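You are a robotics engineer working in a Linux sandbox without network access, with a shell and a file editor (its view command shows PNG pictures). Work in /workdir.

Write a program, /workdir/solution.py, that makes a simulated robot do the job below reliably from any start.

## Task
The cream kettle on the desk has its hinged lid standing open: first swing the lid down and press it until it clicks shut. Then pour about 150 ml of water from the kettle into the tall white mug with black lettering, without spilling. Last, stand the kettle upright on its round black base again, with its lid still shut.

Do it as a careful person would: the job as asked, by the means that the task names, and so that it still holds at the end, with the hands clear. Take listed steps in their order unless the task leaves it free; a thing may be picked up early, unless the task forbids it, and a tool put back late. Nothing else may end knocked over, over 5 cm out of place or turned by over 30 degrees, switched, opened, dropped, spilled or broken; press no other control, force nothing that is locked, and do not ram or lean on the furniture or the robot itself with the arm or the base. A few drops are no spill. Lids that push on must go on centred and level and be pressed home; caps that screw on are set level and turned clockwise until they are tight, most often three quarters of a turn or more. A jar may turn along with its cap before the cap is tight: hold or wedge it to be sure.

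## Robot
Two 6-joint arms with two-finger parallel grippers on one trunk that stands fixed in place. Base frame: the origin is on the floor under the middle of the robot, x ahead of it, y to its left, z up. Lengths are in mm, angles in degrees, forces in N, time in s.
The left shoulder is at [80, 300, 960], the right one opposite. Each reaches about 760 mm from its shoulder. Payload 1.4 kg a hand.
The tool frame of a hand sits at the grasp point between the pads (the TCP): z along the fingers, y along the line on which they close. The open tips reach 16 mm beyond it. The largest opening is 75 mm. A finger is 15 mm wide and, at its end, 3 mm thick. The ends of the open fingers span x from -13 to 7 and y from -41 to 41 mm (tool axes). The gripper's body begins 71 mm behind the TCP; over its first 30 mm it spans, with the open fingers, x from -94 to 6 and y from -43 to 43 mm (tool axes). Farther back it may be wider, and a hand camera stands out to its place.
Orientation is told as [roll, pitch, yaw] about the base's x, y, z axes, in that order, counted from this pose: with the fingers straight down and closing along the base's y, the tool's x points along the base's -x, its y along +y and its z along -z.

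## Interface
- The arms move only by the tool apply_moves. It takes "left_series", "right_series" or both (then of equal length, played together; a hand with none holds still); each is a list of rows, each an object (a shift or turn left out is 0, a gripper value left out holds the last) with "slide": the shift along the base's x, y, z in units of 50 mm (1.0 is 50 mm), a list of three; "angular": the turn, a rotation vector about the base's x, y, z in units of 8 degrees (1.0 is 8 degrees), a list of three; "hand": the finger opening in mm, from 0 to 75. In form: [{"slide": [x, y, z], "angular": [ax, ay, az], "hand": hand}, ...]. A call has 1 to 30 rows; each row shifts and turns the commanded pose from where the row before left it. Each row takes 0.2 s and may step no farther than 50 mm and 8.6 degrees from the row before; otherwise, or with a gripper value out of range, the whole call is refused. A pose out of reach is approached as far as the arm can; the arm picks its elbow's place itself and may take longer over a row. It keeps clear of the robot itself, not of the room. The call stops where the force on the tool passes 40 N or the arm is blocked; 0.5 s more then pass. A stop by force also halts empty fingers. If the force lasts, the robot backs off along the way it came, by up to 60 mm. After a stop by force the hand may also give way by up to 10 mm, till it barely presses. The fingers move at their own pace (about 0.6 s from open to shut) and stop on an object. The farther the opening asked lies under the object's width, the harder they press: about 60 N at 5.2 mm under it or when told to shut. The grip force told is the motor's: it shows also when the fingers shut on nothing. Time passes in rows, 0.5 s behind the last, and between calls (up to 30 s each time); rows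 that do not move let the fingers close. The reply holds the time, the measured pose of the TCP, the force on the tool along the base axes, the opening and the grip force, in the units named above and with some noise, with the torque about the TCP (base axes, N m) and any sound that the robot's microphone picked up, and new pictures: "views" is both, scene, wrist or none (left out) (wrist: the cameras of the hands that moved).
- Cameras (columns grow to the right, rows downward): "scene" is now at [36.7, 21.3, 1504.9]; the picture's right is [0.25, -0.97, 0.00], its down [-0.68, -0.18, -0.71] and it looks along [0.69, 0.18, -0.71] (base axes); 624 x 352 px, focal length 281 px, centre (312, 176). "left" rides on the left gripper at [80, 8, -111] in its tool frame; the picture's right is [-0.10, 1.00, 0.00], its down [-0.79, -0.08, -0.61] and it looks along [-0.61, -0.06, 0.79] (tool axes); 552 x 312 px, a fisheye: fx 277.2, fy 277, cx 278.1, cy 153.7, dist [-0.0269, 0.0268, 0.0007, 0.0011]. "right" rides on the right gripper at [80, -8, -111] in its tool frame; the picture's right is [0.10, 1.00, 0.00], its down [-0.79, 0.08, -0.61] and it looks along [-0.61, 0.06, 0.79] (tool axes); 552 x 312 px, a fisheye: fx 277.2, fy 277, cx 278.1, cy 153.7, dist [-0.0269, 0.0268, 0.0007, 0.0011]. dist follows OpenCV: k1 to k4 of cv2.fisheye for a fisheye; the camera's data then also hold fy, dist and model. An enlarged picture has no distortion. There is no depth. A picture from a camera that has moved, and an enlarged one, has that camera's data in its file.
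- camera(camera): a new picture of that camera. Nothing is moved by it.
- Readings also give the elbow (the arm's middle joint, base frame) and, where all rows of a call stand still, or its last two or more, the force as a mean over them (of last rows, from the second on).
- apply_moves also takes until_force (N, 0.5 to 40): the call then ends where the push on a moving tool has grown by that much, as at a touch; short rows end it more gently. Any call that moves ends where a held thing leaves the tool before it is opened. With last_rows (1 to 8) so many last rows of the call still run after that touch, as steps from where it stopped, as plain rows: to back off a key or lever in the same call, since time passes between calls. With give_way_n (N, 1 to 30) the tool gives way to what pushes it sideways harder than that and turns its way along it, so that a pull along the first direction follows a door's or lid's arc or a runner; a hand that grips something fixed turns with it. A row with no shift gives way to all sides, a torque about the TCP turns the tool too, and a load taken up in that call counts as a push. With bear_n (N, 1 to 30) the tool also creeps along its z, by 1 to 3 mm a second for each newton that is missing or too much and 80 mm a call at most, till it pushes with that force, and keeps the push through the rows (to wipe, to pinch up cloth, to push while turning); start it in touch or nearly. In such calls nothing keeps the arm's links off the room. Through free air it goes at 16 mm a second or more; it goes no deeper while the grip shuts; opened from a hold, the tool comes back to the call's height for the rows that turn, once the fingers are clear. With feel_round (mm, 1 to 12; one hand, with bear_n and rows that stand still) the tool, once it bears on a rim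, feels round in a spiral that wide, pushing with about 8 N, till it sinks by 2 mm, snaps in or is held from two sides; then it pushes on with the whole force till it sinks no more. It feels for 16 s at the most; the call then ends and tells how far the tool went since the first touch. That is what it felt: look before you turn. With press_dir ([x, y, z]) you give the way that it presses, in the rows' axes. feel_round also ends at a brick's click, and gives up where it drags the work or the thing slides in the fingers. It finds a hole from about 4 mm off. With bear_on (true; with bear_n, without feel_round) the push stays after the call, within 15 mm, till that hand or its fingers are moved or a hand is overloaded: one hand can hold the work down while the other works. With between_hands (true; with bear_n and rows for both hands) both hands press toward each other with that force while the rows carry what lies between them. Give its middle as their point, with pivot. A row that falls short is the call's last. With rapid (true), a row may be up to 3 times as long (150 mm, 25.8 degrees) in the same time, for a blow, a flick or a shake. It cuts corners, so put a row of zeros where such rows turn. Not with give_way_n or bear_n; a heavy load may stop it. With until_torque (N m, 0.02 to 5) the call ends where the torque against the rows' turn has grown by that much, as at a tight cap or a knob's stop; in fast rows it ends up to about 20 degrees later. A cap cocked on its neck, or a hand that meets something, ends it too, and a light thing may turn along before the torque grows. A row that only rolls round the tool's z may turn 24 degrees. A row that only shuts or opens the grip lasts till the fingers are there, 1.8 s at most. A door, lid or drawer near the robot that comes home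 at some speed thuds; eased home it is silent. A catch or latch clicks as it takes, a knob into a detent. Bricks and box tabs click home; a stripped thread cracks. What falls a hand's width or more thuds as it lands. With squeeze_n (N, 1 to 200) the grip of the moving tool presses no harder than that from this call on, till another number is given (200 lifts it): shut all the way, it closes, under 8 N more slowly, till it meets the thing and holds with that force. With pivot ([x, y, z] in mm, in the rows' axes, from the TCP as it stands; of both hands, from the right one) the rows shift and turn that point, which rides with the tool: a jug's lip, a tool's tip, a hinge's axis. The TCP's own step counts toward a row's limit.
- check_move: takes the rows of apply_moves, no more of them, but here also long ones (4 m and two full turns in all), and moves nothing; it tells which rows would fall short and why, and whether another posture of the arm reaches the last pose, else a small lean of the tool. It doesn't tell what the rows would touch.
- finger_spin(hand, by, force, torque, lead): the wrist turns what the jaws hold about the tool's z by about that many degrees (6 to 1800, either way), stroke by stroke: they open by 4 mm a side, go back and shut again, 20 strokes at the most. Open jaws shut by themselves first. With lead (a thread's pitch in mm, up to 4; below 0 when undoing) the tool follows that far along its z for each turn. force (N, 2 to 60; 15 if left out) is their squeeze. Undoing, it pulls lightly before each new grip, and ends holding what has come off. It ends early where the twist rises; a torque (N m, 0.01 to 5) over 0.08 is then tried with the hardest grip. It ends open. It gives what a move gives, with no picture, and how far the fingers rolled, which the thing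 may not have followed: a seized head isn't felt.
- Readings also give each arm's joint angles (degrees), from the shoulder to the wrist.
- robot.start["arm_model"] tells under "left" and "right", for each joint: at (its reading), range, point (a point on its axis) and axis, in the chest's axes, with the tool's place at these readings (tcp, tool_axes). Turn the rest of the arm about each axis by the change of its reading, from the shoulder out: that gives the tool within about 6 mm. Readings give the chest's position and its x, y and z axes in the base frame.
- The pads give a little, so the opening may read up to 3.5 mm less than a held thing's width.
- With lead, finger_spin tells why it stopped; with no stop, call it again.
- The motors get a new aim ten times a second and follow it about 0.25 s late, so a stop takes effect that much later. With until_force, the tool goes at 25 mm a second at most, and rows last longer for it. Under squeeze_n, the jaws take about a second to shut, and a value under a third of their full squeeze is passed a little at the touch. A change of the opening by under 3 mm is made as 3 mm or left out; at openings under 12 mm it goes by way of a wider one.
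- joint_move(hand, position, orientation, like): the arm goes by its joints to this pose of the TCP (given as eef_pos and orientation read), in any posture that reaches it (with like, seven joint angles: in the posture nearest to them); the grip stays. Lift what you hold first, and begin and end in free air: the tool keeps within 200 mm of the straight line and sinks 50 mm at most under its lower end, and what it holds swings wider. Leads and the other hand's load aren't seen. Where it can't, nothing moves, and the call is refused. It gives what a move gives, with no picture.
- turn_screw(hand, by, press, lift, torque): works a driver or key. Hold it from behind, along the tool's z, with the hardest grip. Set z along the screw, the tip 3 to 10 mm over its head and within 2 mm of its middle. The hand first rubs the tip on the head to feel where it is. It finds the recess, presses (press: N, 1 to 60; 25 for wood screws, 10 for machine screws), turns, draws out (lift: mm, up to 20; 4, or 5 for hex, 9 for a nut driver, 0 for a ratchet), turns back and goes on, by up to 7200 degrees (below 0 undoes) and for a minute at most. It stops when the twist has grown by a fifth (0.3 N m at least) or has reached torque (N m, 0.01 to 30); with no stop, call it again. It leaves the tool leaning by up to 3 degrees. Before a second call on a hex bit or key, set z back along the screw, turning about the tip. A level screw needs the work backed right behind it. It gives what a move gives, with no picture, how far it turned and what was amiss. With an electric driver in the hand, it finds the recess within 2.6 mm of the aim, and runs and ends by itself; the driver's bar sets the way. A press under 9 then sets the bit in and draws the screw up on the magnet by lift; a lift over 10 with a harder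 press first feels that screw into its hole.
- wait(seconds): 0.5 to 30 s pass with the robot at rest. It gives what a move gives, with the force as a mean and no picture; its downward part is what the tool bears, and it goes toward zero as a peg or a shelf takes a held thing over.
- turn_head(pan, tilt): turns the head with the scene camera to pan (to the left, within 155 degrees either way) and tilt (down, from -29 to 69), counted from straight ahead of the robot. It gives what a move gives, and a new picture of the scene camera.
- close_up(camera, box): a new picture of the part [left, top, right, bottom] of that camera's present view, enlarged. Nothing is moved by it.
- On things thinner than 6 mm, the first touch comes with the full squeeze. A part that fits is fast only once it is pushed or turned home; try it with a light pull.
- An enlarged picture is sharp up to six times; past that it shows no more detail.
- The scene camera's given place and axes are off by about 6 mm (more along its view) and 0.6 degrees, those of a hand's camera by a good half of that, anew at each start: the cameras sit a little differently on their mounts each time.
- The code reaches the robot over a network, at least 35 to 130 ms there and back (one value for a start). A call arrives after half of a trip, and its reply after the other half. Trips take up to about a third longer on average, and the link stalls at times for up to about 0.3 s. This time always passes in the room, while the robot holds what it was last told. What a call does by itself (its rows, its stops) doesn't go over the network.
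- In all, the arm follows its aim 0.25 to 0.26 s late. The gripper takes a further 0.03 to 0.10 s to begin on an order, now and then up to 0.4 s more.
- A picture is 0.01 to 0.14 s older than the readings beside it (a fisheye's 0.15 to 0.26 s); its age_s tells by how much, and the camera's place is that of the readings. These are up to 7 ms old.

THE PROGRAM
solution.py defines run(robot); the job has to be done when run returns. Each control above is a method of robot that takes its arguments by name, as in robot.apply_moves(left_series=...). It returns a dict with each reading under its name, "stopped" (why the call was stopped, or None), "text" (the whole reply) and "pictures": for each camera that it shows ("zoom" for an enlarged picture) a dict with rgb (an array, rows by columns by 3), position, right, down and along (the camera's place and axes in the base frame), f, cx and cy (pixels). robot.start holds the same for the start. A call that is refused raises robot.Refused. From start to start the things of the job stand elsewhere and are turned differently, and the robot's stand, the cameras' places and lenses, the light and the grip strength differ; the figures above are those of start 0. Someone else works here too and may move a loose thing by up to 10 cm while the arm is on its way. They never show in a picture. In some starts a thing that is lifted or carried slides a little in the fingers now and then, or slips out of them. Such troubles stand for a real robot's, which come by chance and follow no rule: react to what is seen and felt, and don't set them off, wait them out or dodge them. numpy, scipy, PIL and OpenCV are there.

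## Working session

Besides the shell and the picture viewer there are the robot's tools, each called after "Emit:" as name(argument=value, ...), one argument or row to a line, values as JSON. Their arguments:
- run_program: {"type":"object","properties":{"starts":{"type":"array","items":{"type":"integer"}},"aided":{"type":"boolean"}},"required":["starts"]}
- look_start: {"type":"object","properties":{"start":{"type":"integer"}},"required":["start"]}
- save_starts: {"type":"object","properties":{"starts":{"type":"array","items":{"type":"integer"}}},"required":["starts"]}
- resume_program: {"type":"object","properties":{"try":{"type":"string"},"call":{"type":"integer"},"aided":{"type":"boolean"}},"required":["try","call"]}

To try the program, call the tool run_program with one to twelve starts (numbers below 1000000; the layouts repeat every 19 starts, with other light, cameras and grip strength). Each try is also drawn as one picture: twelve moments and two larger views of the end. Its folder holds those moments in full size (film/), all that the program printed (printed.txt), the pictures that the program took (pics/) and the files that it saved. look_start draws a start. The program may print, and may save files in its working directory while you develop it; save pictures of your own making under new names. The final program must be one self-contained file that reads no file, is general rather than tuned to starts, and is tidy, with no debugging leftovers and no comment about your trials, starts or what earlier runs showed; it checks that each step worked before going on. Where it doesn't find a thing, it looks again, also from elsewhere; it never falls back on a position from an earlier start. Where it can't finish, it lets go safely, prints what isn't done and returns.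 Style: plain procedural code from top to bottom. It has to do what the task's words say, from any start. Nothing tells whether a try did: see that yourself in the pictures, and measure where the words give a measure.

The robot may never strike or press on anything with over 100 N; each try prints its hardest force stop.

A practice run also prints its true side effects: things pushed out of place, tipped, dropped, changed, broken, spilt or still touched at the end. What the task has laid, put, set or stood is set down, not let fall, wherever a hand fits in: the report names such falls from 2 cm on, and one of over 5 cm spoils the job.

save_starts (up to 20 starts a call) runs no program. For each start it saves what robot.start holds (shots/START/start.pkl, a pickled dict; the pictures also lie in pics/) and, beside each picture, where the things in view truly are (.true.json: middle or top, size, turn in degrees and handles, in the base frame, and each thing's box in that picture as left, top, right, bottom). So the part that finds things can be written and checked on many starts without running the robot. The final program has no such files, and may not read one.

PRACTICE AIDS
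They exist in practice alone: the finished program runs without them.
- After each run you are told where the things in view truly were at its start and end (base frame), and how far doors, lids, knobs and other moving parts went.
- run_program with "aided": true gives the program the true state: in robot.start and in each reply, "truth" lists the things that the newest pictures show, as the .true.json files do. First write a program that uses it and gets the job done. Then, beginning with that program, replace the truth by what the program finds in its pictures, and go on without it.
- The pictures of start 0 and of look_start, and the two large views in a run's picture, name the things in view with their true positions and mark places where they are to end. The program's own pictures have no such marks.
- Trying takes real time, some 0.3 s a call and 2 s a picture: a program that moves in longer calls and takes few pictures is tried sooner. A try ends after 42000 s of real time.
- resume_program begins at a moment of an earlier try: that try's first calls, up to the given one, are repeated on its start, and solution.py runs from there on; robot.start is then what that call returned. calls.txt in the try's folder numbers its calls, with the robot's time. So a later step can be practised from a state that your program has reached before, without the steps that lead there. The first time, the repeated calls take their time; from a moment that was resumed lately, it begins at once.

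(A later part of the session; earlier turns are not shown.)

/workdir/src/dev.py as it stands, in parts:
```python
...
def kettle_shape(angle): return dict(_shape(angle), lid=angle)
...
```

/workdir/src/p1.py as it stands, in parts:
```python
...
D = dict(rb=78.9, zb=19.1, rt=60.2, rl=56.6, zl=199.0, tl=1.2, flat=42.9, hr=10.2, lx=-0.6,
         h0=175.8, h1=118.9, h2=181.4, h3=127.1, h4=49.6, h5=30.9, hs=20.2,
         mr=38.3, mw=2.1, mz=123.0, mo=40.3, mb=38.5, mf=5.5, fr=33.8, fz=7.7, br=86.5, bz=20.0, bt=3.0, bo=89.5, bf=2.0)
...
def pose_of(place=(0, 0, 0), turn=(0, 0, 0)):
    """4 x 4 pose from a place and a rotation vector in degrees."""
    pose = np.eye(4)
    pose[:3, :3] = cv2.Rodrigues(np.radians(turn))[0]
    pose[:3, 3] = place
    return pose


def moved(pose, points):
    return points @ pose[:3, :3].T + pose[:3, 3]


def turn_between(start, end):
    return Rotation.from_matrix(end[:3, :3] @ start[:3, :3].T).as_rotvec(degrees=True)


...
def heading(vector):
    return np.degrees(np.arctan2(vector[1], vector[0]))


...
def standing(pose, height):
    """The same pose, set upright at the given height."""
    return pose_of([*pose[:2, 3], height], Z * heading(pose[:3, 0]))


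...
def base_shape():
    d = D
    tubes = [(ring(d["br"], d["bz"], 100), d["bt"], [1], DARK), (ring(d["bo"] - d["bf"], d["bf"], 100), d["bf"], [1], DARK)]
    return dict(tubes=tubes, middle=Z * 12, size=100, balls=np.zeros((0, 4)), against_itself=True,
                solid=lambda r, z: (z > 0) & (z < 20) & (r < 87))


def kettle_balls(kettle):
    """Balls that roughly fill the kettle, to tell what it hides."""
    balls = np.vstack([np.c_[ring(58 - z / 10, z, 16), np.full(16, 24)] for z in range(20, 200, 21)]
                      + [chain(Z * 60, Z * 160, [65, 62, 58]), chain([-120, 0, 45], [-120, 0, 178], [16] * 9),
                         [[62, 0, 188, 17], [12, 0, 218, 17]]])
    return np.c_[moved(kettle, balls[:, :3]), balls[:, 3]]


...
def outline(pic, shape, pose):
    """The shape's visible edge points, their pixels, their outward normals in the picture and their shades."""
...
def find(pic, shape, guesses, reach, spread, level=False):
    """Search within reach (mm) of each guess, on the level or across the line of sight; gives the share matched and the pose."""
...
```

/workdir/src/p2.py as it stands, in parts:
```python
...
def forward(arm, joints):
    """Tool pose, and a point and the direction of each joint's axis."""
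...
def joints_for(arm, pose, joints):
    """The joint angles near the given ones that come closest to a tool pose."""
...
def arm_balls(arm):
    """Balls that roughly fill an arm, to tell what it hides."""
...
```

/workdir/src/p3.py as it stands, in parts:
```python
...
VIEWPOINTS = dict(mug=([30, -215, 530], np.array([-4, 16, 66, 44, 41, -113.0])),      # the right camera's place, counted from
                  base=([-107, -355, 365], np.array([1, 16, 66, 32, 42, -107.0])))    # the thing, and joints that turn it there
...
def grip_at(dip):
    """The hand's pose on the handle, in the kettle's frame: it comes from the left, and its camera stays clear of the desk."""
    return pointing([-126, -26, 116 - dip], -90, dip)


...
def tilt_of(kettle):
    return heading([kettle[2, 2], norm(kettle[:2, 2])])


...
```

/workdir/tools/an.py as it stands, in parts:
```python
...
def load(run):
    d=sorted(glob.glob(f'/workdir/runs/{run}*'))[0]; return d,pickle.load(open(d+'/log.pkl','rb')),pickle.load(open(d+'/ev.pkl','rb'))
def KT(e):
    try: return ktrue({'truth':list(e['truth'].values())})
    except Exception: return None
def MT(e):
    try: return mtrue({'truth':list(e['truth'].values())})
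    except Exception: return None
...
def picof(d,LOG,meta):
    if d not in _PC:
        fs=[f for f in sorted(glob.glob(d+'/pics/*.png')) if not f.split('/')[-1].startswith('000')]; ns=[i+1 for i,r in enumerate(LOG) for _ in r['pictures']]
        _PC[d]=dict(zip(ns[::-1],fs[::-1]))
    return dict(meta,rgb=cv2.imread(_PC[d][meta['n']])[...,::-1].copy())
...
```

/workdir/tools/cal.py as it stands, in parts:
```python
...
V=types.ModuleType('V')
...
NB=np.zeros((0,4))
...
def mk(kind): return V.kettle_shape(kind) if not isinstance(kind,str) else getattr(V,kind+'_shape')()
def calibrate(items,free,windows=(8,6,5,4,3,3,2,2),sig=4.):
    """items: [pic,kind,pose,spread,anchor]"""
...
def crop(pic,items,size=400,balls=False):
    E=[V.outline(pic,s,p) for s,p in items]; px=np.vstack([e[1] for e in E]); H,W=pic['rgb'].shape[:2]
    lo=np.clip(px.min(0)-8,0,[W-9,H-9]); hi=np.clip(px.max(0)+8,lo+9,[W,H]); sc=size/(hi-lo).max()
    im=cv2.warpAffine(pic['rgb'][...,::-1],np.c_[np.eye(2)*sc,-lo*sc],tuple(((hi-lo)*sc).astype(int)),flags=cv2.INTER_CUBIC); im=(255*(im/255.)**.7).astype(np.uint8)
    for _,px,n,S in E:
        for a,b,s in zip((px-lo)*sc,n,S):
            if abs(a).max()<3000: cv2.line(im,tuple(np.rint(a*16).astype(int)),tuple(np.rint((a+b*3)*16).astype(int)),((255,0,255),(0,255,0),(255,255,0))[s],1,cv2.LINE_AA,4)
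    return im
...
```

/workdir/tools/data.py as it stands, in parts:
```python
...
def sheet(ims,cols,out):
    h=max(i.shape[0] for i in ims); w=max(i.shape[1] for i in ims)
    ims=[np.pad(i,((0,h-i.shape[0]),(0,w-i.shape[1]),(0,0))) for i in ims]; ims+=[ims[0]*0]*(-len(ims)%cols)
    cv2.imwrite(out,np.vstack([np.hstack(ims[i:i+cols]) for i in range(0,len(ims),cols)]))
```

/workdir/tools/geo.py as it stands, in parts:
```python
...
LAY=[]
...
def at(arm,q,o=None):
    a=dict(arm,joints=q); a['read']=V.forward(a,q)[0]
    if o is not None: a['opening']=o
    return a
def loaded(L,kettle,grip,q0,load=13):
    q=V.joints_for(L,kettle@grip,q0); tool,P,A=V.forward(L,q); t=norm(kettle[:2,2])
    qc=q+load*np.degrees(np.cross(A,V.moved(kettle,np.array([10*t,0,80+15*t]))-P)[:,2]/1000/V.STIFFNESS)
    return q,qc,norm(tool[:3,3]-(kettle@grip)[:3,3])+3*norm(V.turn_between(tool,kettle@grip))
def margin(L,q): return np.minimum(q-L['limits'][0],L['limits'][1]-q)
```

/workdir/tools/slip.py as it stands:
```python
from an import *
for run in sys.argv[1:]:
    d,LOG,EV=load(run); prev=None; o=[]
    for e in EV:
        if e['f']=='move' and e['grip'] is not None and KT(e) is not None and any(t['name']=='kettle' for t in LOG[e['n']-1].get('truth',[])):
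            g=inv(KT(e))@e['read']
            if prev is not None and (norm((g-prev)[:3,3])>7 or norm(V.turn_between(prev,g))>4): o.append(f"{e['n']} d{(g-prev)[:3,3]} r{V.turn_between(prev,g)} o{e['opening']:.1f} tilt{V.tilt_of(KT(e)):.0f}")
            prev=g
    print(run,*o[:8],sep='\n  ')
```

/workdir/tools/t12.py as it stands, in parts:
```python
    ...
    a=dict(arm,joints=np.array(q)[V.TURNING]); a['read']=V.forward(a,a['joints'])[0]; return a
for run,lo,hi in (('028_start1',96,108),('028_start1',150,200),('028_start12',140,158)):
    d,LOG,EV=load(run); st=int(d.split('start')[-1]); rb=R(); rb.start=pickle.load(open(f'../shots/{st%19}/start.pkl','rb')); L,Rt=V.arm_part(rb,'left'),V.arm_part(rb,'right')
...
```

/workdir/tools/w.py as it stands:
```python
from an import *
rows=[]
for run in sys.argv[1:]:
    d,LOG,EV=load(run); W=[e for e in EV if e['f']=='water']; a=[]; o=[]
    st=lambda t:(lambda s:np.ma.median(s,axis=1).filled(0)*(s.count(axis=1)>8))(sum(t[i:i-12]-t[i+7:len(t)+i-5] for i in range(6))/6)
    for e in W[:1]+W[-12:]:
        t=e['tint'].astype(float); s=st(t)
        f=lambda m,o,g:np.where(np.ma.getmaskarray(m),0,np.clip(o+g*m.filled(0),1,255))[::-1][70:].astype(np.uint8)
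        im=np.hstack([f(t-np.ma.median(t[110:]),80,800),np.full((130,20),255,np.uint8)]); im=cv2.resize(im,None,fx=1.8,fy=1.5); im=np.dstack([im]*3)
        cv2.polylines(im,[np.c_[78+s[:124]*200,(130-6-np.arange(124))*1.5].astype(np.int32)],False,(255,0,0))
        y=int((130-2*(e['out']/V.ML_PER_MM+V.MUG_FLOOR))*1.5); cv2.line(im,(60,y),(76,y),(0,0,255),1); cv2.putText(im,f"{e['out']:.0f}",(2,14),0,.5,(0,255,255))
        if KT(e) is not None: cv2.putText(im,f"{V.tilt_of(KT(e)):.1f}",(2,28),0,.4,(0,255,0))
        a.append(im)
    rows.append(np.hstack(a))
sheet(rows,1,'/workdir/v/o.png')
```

```bash
cd /workdir/tools && cat > back.py <<'EOF'
from an import *
for run in sys.argv[2:]:
    d,LOG,EV=load(run); n0=[e['n'] for e in EV if e['f']=='pour'][-1]; print(run); ims=[]; k=0
    for e in EV:
        if e['n']<=n0 or e['f']!='find' or e['pic'].get('n',0)<=n0 or e['reach']>=140 or e['spread'][0]==30: continue
        K=KT(e); B=V.pose_of([*e['truth']['kettle base']['centre'][:2],750]); sc,p=e['out']; T=K if e['kind']=='kettle' else B; k+=1
        if k>int(sys.argv[1]): break
        print(' ',e['n'],e['kind'],f'{sc:.2f} err',(p-T)[:3,3],V.turn_between(T,p)[:3 if e['kind']=='kettle' else 2],*(('true',(K-B)[:3,3]-[0,0,16],f'tilt {V.tilt_of(K):.1f}') if e['kind']=='kettle' else ()))
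EOF
python3 back.py 12 031_start35 031_start37;  python3 back.py 6 031_start20 031_start31; python3 - <<'EOF'
from an import *
ims=[]
for run in ('031_start35','031_start37','031_start20'):
    d,LOG,EV=load(run); n0=[e['n'] for e in EV if e['f']=='pour'][-1]
    F=[e for e in EV if e['f']=='find' and e['n']>n0 and e['reach']<140 and e['spread'][0]!=30][:6]
    for e in (F[0],F[1],F[4],F[5]): ims.append(crop(picof(d,LOG,e['pic']),[(mk(e['lid'] if e['kind']=='kettle' else e['kind']),e['out'][1])],330))
sheet(ims,4,'/workdir/v/o.png')
EOF
```

```text
031_start35
  143 base 0.51 err [-22.   21.    6.5] [ 2.6 -1.5]
  144 kettle 0.60 err [-22.2   5.7  -7.1] [-4.1  1.4  0.8] true [-7.5 -7.1 90.6] tilt 1.0
  147 kettle 0.52 err [-19.    9.  -17.4] [-8.5  1.2  0.6] true [-6.3 -1.2 62.9] tilt 4.3
  150 kettle 0.52 err [-18.1  13.1 -21. ] [-8.   2.7 -0.3] true [-7.6 -4.7 49.9] tilt 8.8
  153 kettle 0.51 err [-17.   13.5 -20.3] [-7.3  2.1 -0.5] true [-3.1 -8.9 47.2] tilt 8.3
  160 kettle 0.55 err [-20.3  10.1  -8.2] [-2.5  0.9 -0.1] true [-14.6  -1.    8. ] tilt 6.4
  168 base 0.50 err [-23.3   7.4   0.4] [-0.2  0.5]
  169 kettle 0.62 err [-20.9   8.1  -6.5] [-3.3  0.9  0.8] true [-18.3   0.3  92.5] tilt 0.8
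  172 kettle 0.53 err [-17.4  10.4 -15.5] [-7.6  0.9  0.5] true [-4.6  0.3 63.7] tilt 3.6
  175 kettle 0.51 err [-16.2  15.  -19.9] [-7.6  2.2 -0.3] true [-0.9  2.  54.4] tilt 7.7
  178 kettle 0.49 err [-15.9  16.6 -21.6] [-7.3  2.4 -0.3] true [-4.7 -8.3 43. ] tilt 7.8
  185 kettle 0.53 err [-17.9  14.7 -12.3] [-3.2  0.9 -0.4] true [-13.1  -0.8   8.7] tilt 7.1
031_start37
  156 base 0.46 err [ 4.2  2.  -0.8] [ 0.9 -1.3]
  157 kettle 0.54 err [  2.5  -5.1 -12.3] [-6.7  0.8 -1.7] true [-5.2 -2.8 87.9] tilt 0.7
  160 kettle 0.49 err [  6.5   2.7 -23.2] [-8.5  2.6 -2.1] true [-8.5 -3.6 69.2] tilt 6.6
  163 kettle 0.48 err [  4.8   2.7 -19.3] [-5.8  2.5 -3. ] true [-7.  -9.4 59.7] tilt 9.3
  166 kettle 0.48 err [  3.5   3.5 -22.2] [-6.5  2.8 -2.8] true [ -5.7 -12.1  39.9] tilt 6.3
  173 kettle 0.53 err [ 1.4 -2.8 -5.9] [-1.5  0.8 -2.2] true [-12.1  -0.5   7.7] tilt 5.9
  182 base 0.45 err [ 1.9 -6.9 -0.6] [ 0.3 -0.2]
  183 kettle 0.57 err [ 3.4 -9.1 -9.4] [-5.8  1.3 -1.9] true [  2.8 -16.4  93.4] tilt 0.3
  186 kettle 0.49 err [  7.9  -5.  -20.4] [-9.3  2.7 -2.8] true [-1.8  6.9 75.2] tilt 6.2
  189 kettle 0.49 err [  5.8  -1.8 -18.3] [-6.2  2.9 -2.8] true [-9.  -9.6 52.8] tilt 9.4
  192 kettle 0.49 err [  5.3   0.3 -23.3] [-7.4  3.1 -2.9] true [ -3.4 -11.2  42.3] tilt 7.2
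  199 kettle 0.53 err [ 3.8 -4.7 -8. ] [-2.3  1.2 -2.2] true [-12.   -2.6   8.4] tilt 6.5
031_start20
  165 base 0.53 err [5.7 6.6 2.9] [ 1.7 -1.6]
  166 kettle 0.58 err [  1.9  -3.1 -12.7] [-6.8  1.3 -0.8] true [-9.7 -2.9 85.3] tilt 4.8
  169 kettle 0.52 err [  5.3   0.9 -14.5] [-5.2  2.  -2. ] true [-10.2  -6.2  65.5] tilt 9.2
  172 kettle 0.48 err [  8.2   1.5 -21.3] [-7.8  2.3 -2.8] true [ 0.3 -6.3 51. ] tilt 6.4
  175 kettle 0.50 err [  6.3   4.  -20.2] [-6.1  2.5 -2.9] true [-10.9  -6.2  40.7] tilt 7.6
  182 kettle 0.53 err [ 4.7 -0.9 -9.3] [-2.5  1.  -2.5] true [-8.9 -3.2  5.8] tilt 4.8
031_start31
  164 base 0.47 err [ 18.5 -14.3 -11.7] [-0.5 -0.9]
  165 kettle 0.53 err [ 16.2 -10.  -14.9] [-7.   1.5 -1.7] true [-7.2 -5.2 92.4] tilt 1.6
  168 kettle 0.46 err [ 14.4  -3.4 -20.2] [-6.7  3.3 -0.5] true [ -8.1 -10.1  71. ] tilt 6.7
  171 kettle 0.45 err [ 12.7  -4.9 -19.7] [-5.9  3.2 -0.6] true [  0.5 -11.9  60. ] tilt 7.7
  174 kettle 0.47 err [ 14.   -4.  -19.4] [-5.2  2.6 -0.7] true [ -2.1 -14.3  40.7] tilt 7.0
  181 kettle 0.53 err [15.  -9.1 -8.7] [-2.3  1.  -1.2] true [-7.6 -3.4  4.7] tilt 3.9
```

View /workdir/v/o.png

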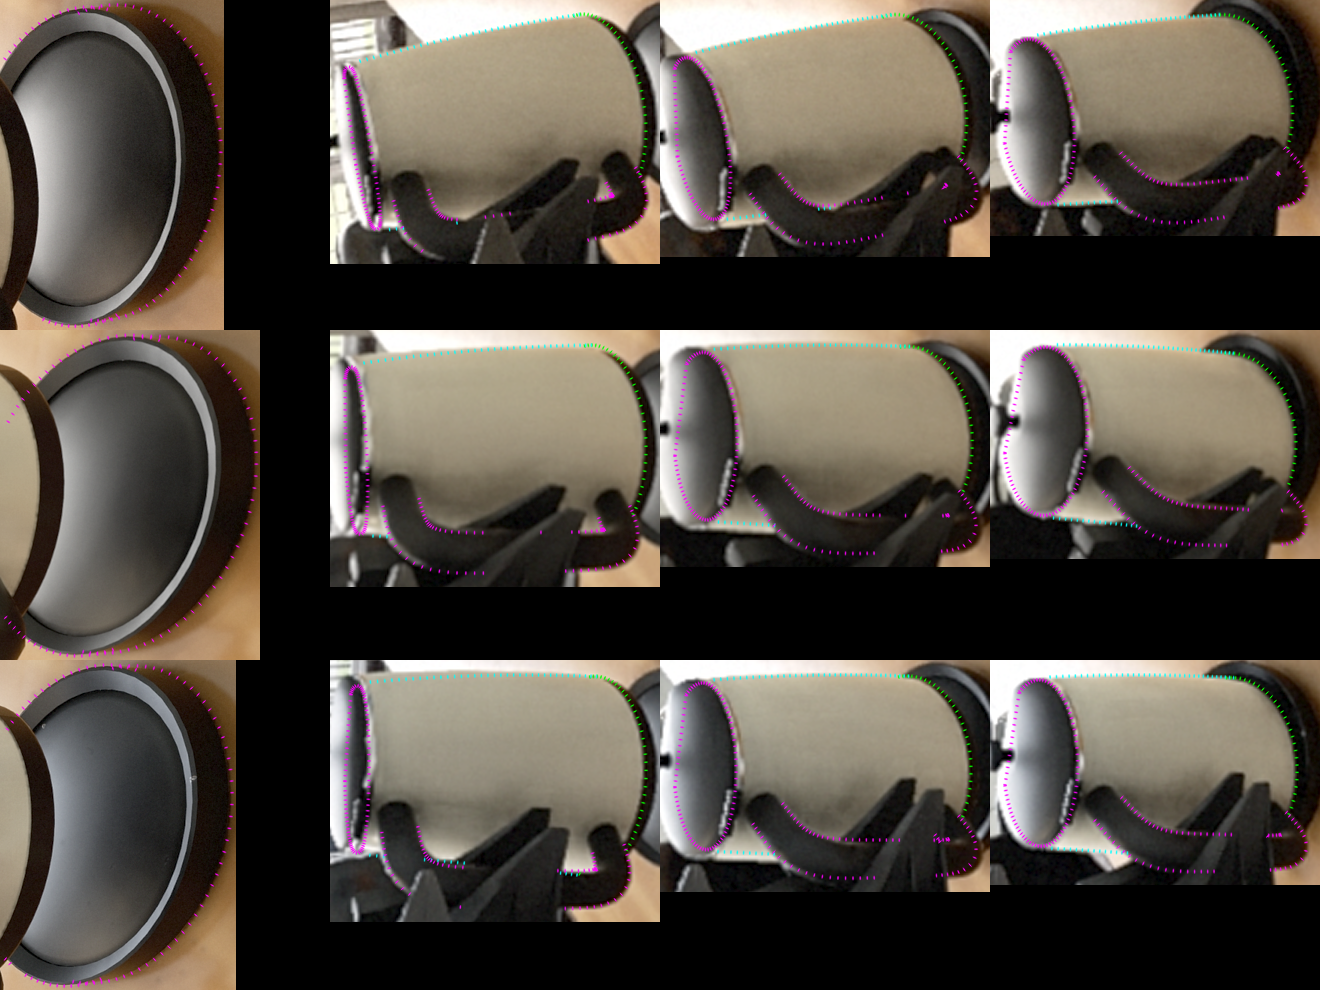

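```bash
cd /workdir/tools && python3 back.py 7 028_start5 028_start18 | grep -v base; cat > t15.py <<'EOF'
from an import *
rng=np.random.default_rng(0)
runs=('028_start5','028_start12','028_start18','031_start20','031_start31','031_start35','031_start37')
S0=V.kettle_shape(0); var={'full':S0,'nolid':dict(S0,tubes=S0['tubes'][:3])}
for run in runs:
    d,LOG,EV=load(run); n0=[e['n'] for e in EV if e['f']=='pour'][-1]
    F=[e for e in EV if e['f']=='find' and e['n']>n0 and e['kind']=='kettle' and e['spread'][0]!=30][:5]
    g=F[0]['guesses'][0]; o=[run[4:],'first guess err',(g-KT(F[0]))[:3,3],V.turn_between(KT(F[0]),g)]
    for k,S in var.items():
        E=[]
        for e in F:
            T=KT(e); sc,p=V.find(picof(d,LOG,e['pic']),S,[V.pose_of((e['out'][1]-T)[:3,3]*[1,0,0])@T],20,V.FROM_HAND); E.append(np.r_[(p-T)[:3,3],V.turn_between(T,p),sc*10])
        o+=[k,np.mean(E,0)]
    H=[e for e in EV if e['f']=='find' and e['kind']=='kettle' and e['reach']==20 and e['spread'][0]==30]
    err=lambda e:np.r_[(e['out'][1]-KT(e))[:3,3],V.turn_between(KT(e),e['out'][1])]
    print(*o); 
    if len(H)>2: print('      head start',err(H[1]),'end',err(H[-2]),round(H[-2]['out'][0],2))
EOF
python3 t15.py
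```

```text
028_start5
  144 kettle 0.46 err [ -0.   13.  -26.2] [-8.3  1.3  1.3] true [ -3.8  22.4 105. ] tilt 4.1
  149 kettle 0.54 err [-6.2  7.8 -9.2] [-1.2  0.9  1.6] true [-14.3 -16.3  79.7] tilt 9.6
  152 kettle 0.50 err [-7.7  6.  -7. ] [-1.   0.6  1.6] true [-3.3  3.7 43.8] tilt 1.7
  155 kettle 0.50 err [-7.3  5.7 -4.5] [-0.6  0.4  1.9] true [-1.4 -2.  30.7] tilt 1.3
  161 kettle 0.50 err [-7.1  4.1 -0.6] [ 0.1 -0.1  1.9] true [-4.8 -3.9  0.4] tilt 0.2
028_start18
  165 kettle 0.53 err [10.7 -2.3 -8.6] [-0.7 -0.3 -1.8] true [-11.9  18.4  93.7] tilt 6.8
  170 kettle 0.53 err [ 4.9 -5.  -9.1] [-1.5  1.1 -2.2] true [-11.3  -5.4  65.4] tilt 1.5
  173 kettle 0.55 err [ 4.4 -5.4 -7.2] [-0.8  0.7 -1.9] true [-4.6 -5.7 42.7] tilt 1.3
  176 kettle 0.55 err [ 4.3 -6.4 -4.8] [-0.3  0.6 -2. ] true [-3.2 -3.9 30.7] tilt 1.4
  182 kettle 0.53 err [ 2.9 -4.7 -1.5] [ 0.3  0.3 -1.3] true [-6.1 -1.1  0.1] tilt 0.4
start5 first guess err [ -5.5 -13.8 -10.8] [-3.7 -2.1  3.6] full [-6.3  6.6 -7.4 -1.6  0.6  1.7  4.9] nolid [-7.4  5.8 -3.2 -0.  -0.6  2.8  4.8]
      head start [ 2.6 -8.6 -6.3  0.1  0.7  0.2] end [ 1.8 -8.7 -3.8  0.1  0.1  0.3] 0.69
start12 first guess err [ 33.2 -32.4   7.2] [ 2.1 -5.  -7.9] full [ 12.6 -11.8  -7.9  -1.5   0.6  -2.2   4.8] nolid [ 13.5 -10.3  -8.9  -1.2   0.4  -2.8   4.4]
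      head start [-2.   2.4 -1.   0.2  0.6  0.2] end [-2.9  1.9  1.5  0.3 -0.1  0.4] 0.7
start18 first guess err [ 16.6 -23.1   1.7] [-4.3 -5.   0.9] full [ 4.8 -5.6 -3.5  0.1  0.2 -1.6  5.3] nolid [ 3.4 -6.8 -1.1  0.4  0.6 -1.5  5.2]
      head start [ -4.  -13.2  -2.4  -0.7   0.4  -0.1] end [ -4.7 -14.2  -0.2  -0.7  -0.1  -0. ] 0.69
start20 first guess err [ 0.9 -0.7  8. ] [-3.1 -3.5  5.8] full [  3.9  -1.4 -10.2  -3.9   1.3  -1.8   5.3] nolid [ 2.4 -3.4 -3.5 -1.6  0.6 -0.9  5.6]
      head start [1.2 0.4 0.5 0.2 0.6 0.1] end [ 0.1 -0.4  3.9 -0.1 -0.3  0.4] 0.71
start31 first guess err [-5.9  4.5  4.2] [-1.7  0.3  0.1] full [14.1 -8.8 -9.5 -3.3  1.4 -1.1  5.2] nolid [ 13.1 -10.5  -3.7  -1.4   0.5  -0.2   5.1]
      head start [-0.5  2.6  6.1 -0.1  0.3  0.6] end [-1.9  2.2  8.9 -0.1 -0.2  0.8] 0.71
start35 first guess err [-6.3  2.6  5.1] [-1.3 -0.  -0.3] full [-19.9   9.9 -12.3  -5.    1.5   0.1   5.4] nolid [-22.    7.9  -4.3  -1.7   0.8   0.9   5.7]
start37 first guess err [-4.9  5.8  8.2] [-0.7 -0.7 -0.1] full [ 1.1 -2.4 -7.9 -2.7  1.2 -1.7  5.2] nolid [ 0.4 -3.5 -3.8 -1.3  0.6 -1.1  5.4]
      head start [ 0.2 -2.8  2.7  0.1  0.4 -0.1] end [ -0.   -1.9   3.4   0.5  -0.  119.1] 0.46
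```

```bash
cd /workdir/tools && python3 slip.py 031_start20 031_start31 031_start35 031_start37; cat > t16.py <<'EOF'
from geo import *
from an import load
d,LOG,EV=load('031_start20'); p0=[e for e in EV if e['f']=='find'][0]['pic']
KS,BS=V.kettle_shape(0),V.base_shape()
def vis(shape,pose,B): return len(V.outline(dict(p0,blockers=B),shape,pose)[0])/len(V.outline(dict(p0,blockers=NB),shape,pose)[0])
for off,yaw in (((0,0,95),0),((0,0,22),0),((0,0,0),0),((0,150,95),0),((0,180,95),0),((-20,200,95),0),((30,200,95),0),((0,180,95),-20),((0,220,95),0),((0,220,60),0)):
    o=[]
    for l in LAY:
        L=l['L']; Rt=l['R']; Rt['robot']=None; vp,j=V.VIEWPOINTS['mug']; tool=V.forward(Rt,j)[0]; tool[:3,3]+=l['M'][:3,3]+vp-V.moved(tool,V.RIGHT_EYE); RB=V.arm_balls(at(Rt,V.joints_for(Rt,tool,j),0))
        for dip in range(1,14):
            if V.joints_for(L,l['K']@V.grip_at(dip),V.HOLDING)[3]>-70: break
        k=V.pose_of(off)@l['K']@V.pose_of(turn=V.Z*yaw); q,qc,e=loaded(L,k,V.grip_at(dip),V.HOLDING,12); B=np.vstack([RB,V.arm_balls(at(L,q,20))])
        o.append([100*vis(KS,k,B),100*vis(BS,V.standing(l['K'],750),np.vstack([B,V.kettle_balls(k)])),*margin(L,qc)[2:5],e])
    print(off,yaw,np.min(o,0).round(),np.max(o,0)[[0,1,5]].round())
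EOF
python3 t16.py; python3 - <<'EOF'
from an import *
ims=[]
for run in ('031_start20','031_start35','031_start37'):
    d,LOG,EV=load(run); n0=[e['n'] for e in EV if e['f']=='pour'][-1]; F=[e for e in EV if e['f']=='find' and e['kind']=='kettle' and e['n']<n0 and e['pic'].get('model')=='fisheye']
    for e in (F[2],F[3],F[-1]): 
        im=picof(d,LOG,e['pic'])['rgb'][...,::-1].copy()
        for p in V.outline(e['pic'],mk(0),e['out'][1])[1]: cv2.circle(im,tuple(np.rint(p).astype(int)),0,(255,0,255))
        ims.append(im)
sheet(ims,3,'/workdir/v/o.png')
EOF
```

```text
031_start20
  160 d[ 3.6 -1.6  2.6] r[-2.1 -0.5  4.1] o19.5 tilt11
031_start31
031_start35
031_start37
(0, 0, 95) 0 [57. 23. 51. 18. 59.  0.] [60. 34.  0.]
(0, 0, 22) 0 [60.  3. 48.  5. 59.  0.] [63. 11.  0.]
(0, 0, 0) 0 [61.  0. 47.  1. 59.  0.] [64.  3.  0.]
(0, 150, 95) 0 [63. 96. 45. 16. 36.  0.] [ 67. 100.   0.]
(0, 180, 95) 0 [ 64. 100.  46.  15.  31.   0.] [ 70. 100.   0.]
(-20, 200, 95) 0 [ 64. 100.  42.  13.  27.   0.] [ 71. 100.   0.]
(30, 200, 95) 0 [ 65. 100.  54.  19.  29.   0.] [ 72. 100.   0.]
(0, 180, 95) -20 [ 74. 100.  58.  21.  -1.   0.] [ 77. 100.   0.]
(0, 220, 95) 0 [ 65. 100.  48.  16.  25.   0.] [ 72. 100.   0.]
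(0, 220, 60) 0 [ 65. 100.  45.   9.  25.   0.] [ 71. 100.   0.]
```

View /workdir/v/o.png

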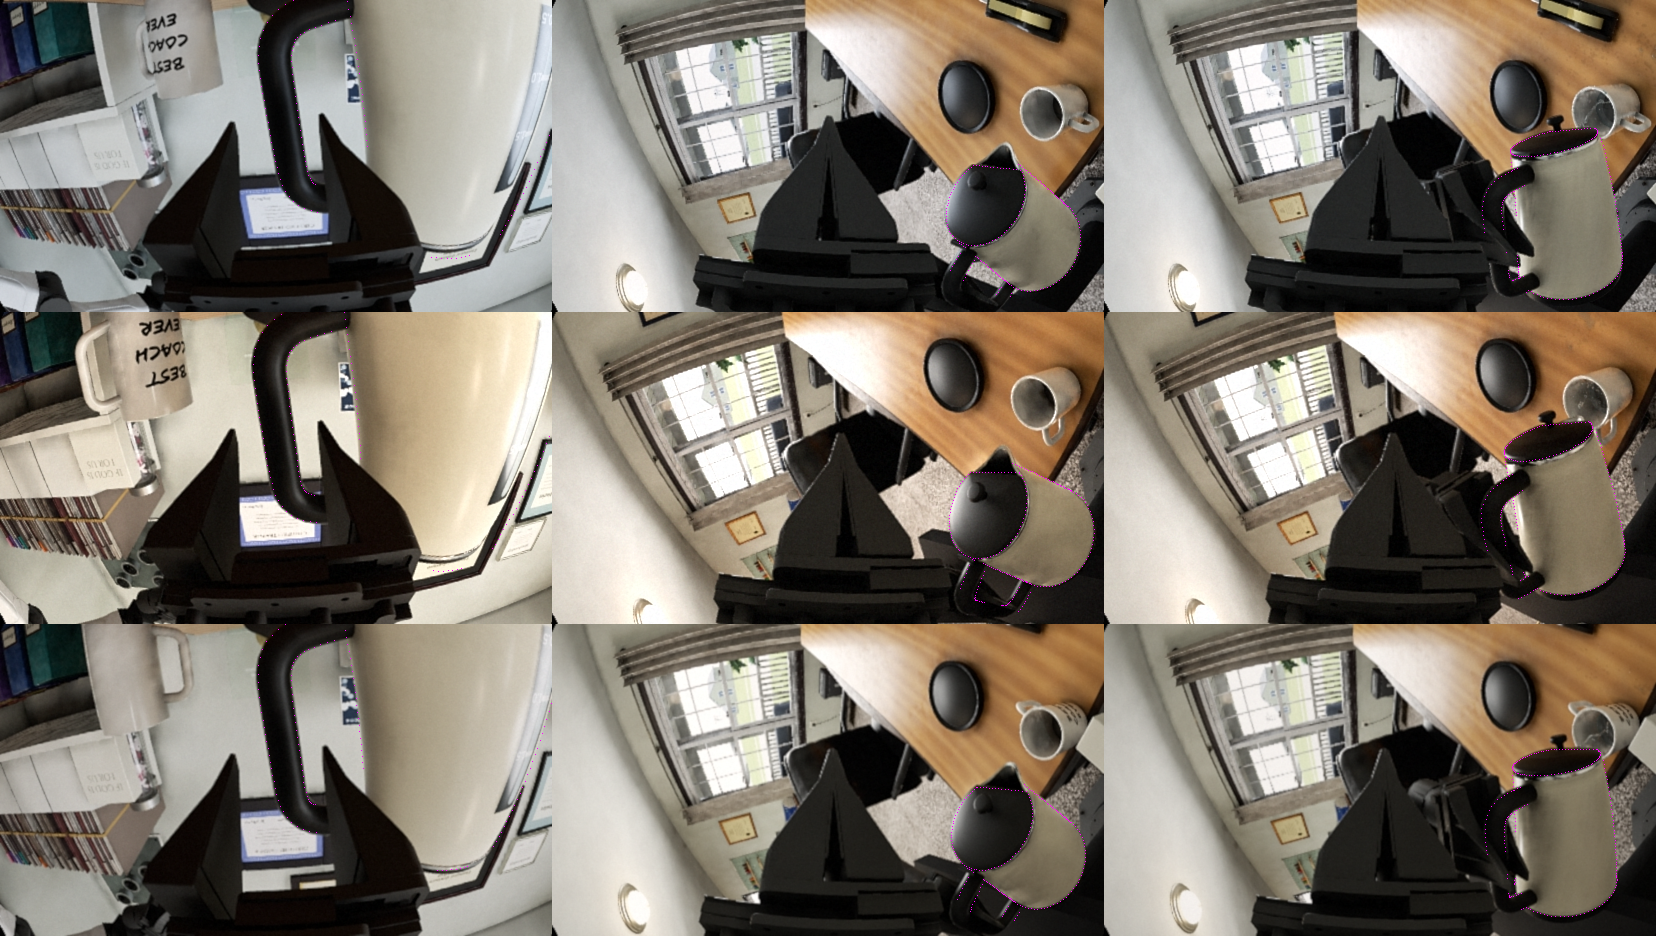

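```bash
cd /workdir/tools && cat > pourrep.py <<'EOF'
from an import *
for run in sys.argv[1:]:
    d,LOG,EV=load(run); W=[e for e in EV if e['f']=='water']
    if not W: print(run,'no pour'); continue
    Rm=[e['out'] for e in EV if e['f']=='sight_upright' and e['n']<W[0]['n'] and e['out'] is not None][-1]; MM=MT(W[0])
    lip=np.array([Rm[:3,:3].T@(V.moved(KT(e),V.LIP)-MM[:3,3]) for e in EV if e['f'] in('move',) and W[0]['n']<e['n']<W[-1]['n'] and V.tilt_of(KT(e))>70])
    F=[e for e in EV if e['f']=='find' and e['kind']=='kettle' and W[0]['n']<e['n']<W[-1]['n']]
    err=np.array([V.moved(e['out'][1],V.LIP)-V.moved(KT(e),V.LIP)-(Rm-MM)[:3,3] for e in F]); ld=[e['load'] for e in EV if e['f']=='move' and e['grip'] is not None and e['n']<W[-1]['n']]
    print(run[4:],f'yaw {V.heading(Rm[:,0]):.0f} lip',lip.min(0).round(),lip.max(0).round(),'fit err',err.mean(0),err.std(0),f"sc {min(e['out'][0] for e in F):.2f} load {ld[9]:.1f}->{ld[-1]:.1f} press {-min(e['lift'] for e in EV if e['f']=='move'):.0f}")
    print('    ',' '.join(f"{V.tilt_of(KT(e)):.0f}:{e['out']:.0f}" for e in W if e['out']>0 or e['n']>[x['n'] for x in W if x['out']>0][0]))
EOF
python3 pourrep.py 031_start20 031_start31 031_start35 031_start37; python3 w.py 031_start20 031_start31 031_start35 031_start37
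```

```text
start20 yaw -6 lip [-16.  -4. 151.] [ -8.   7. 187.] fit err [ 1.8  1.  -4.4] [0.6 0.8 0.9] sc 0.57 load 12.2->9.4 press 18
     83:67 83:92 83:110 83:140 74:132 81:138 82:138 82:142 83:144 85:153 77:159
start31 yaw 0 lip [-15.  -2. 152.] [ -5.  11. 172.] fit err [ 0.4 -0.3 -5.6] [1.3 1.1 1.4] sc 0.52 load 11.5->10.6 press 12
     83:45 82:67 84:81 83:106 83:128 83:138 83:112 84:128 84:126 85:153 78:149
start35 yaw -8 lip [-18.  -3. 163.] [ -9.   5. 172.] fit err [ 1.5  0.3 -5.3] [0.5 0.8 1.1] sc 0.53 load 11.6->10.4 press -0
     84:57 82:88 84:83 83:116 83:126 83:144 76:140
start37 yaw -8 lip [-12.  -3. 163.] [ -9.  10. 170.] fit err [-1.1  0.2 -6.4] [0.6 0.9 1.6] sc 0.49 load 12.0->10.4 press 18
     82:53 82:77 82:100 82:104 83:110 84:108 85:138 78:151
```

View /workdir/v/o.png

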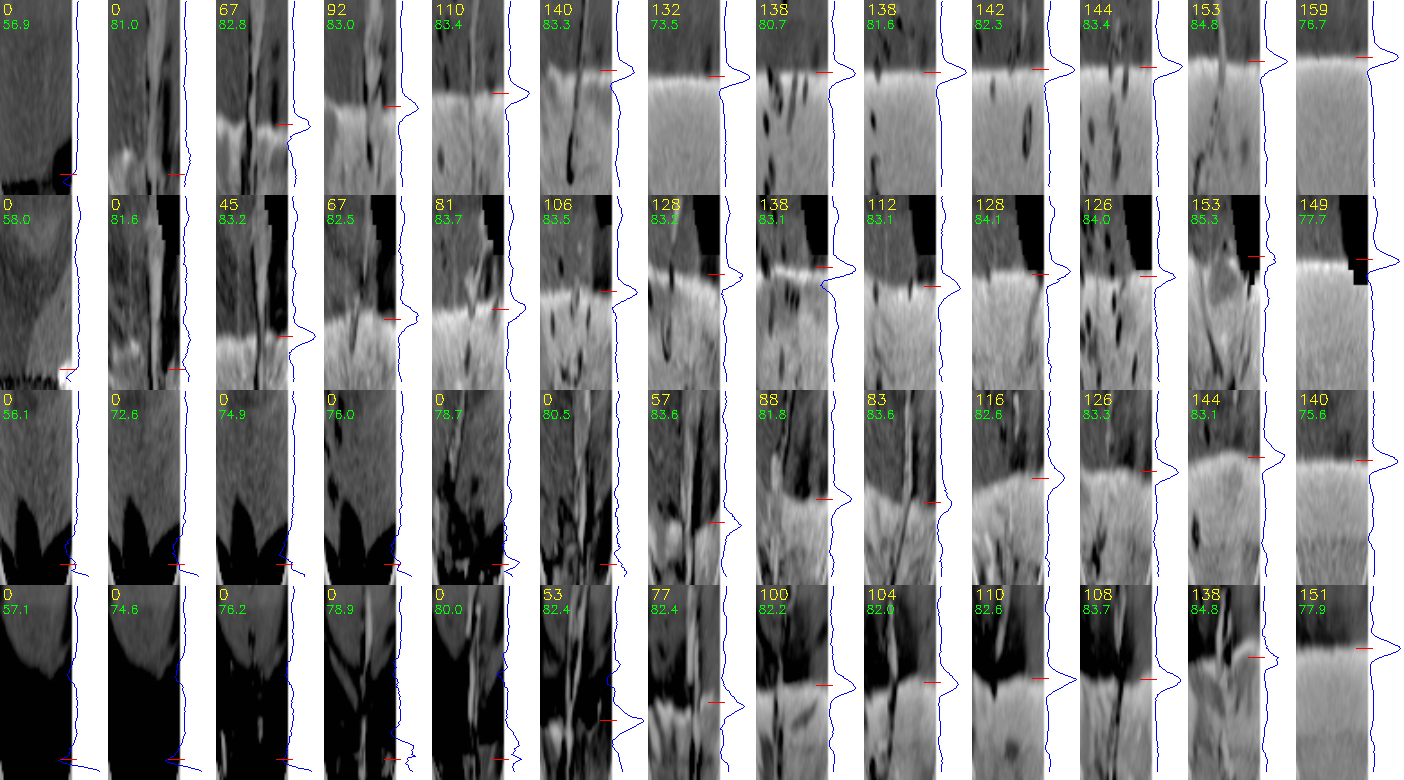

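```bash
cd /workdir/tools && cat > t17.py <<'EOF'
from an import *
items=[]; ends=[]
for run in ('028_start5','028_start12','028_start18','031_start20','031_start31','031_start35','031_start37'):
    d,LOG,EV=load(run)
    e=[e for e in EV if e['f']=='find' and e['kind']=='base' and e['reach']==8][0]
    items.append([picof(d,LOG,e['pic']),'base',e['out'][1],[20,20,20,3,3,1],None])
    H=[e for e in EV if e['f']=='find' and e['kind']=='kettle' and e['reach']==20 and e['spread'][0]==30]
    for h in H[1:2]+(H[-2:-1] if len(H)>2 and H[-2]['out'][0]>.6 else []): ends.append((picof(d,LOG,h['pic']),h['out'][1],KT(h),h['truth']['kettle base']['centre']))
print(e['truth']['kettle base'])
V.D.update(bt=1,bf=1,br=88.5,bz=21,bo=89.5)
calibrate(items,['br','bz','bo'],sig=1.5); print({k:V.D[k] for k in('br','bz','bo')})
ims=[crop(it[0],[(mk('base'),it[2])],300) for it in items[:5]]
for pic,k,K,B in ends:
    pic=dict(pic,blockers=np.vstack([pic['blockers'],V.kettle_balls(k)])); g=k@V.pose_of(-V.Z*16)
    sc,p=V.find(pic,mk('base'),[g],20,[10,10,1,.3,.3,1],level=True); sc2=V.find(pic,mk('base'),[V.pose_of([-45,30,0])@g],10,[5,5,1,.3,.3,1],level=True)[0]
    print(f'{sc:.2f} {sc2:.2f}',len(V.outline(pic,mk('base'),p)[0]),'base-kettle seen',(p-k)[:2,3],'true',np.array(B[:2])-K[:2,3])
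    if len(ims)<10: ims.append(crop(pic,[(mk('base'),p)],300))
sheet(ims,5,'/workdir/v/o.png')
EOF
python3 t17.py
```

```text
{'name': 'kettle base', 'centre': [615.0, 191.0, 761.0], 'size': [179.0, 179.0, 23.0], 'yaw': -135.0, 'tilt': 0, 'foot_top_z': [750.0, 773.0]}
br=88.5, bz=21.1, bo=89.4
sd [0.8 0.7 0.8]
[62.7 56.4 63.7 53.5 46.9 51.6 46.3]
{'br': np.float64(88.52397540458732), 'bz': np.float64(21.079732960394814), 'bo': np.float64(89.43813586134368)}
0.50 0.06 49 base-kettle seen [ 3.6 -2. ] true [-0.  -0.1]
0.48 0.08 50 base-kettle seen [8.  1.3] true [4.6 3.6]
0.50 0.05 47 base-kettle seen [ 3.8 -1.2] true [0.6 1. ]
0.46 0.00 44 base-kettle seen [ 8.7 -1.3] true [5.3 1.1]
0.56 0.11 67 base-kettle seen [ 3.3 -0.7] true [-0.1  0. ]
0.54 0.00 62 base-kettle seen [ 8.1 -0.1] true [4.8 0.4]
0.51 0.09 51 base-kettle seen [ 3.5 -1.4] true [0.5 0. ]
0.41 0.09 58 base-kettle seen [ 9.2 -1.2] true [5.1 0.4]
0.50 0.08 47 base-kettle seen [ 3.7 -1.3] true [0.6 1. ]
0.47 0.08 50 base-kettle seen [7.7 0.5] true [3.5 2.4]
0.50 0.06 57 base-kettle seen [ 2.8 -1.3] true [0.4 1. ]
0.51 0.09 63 base-kettle seen [18.5  4.9] true [-0.1  0. ]
```

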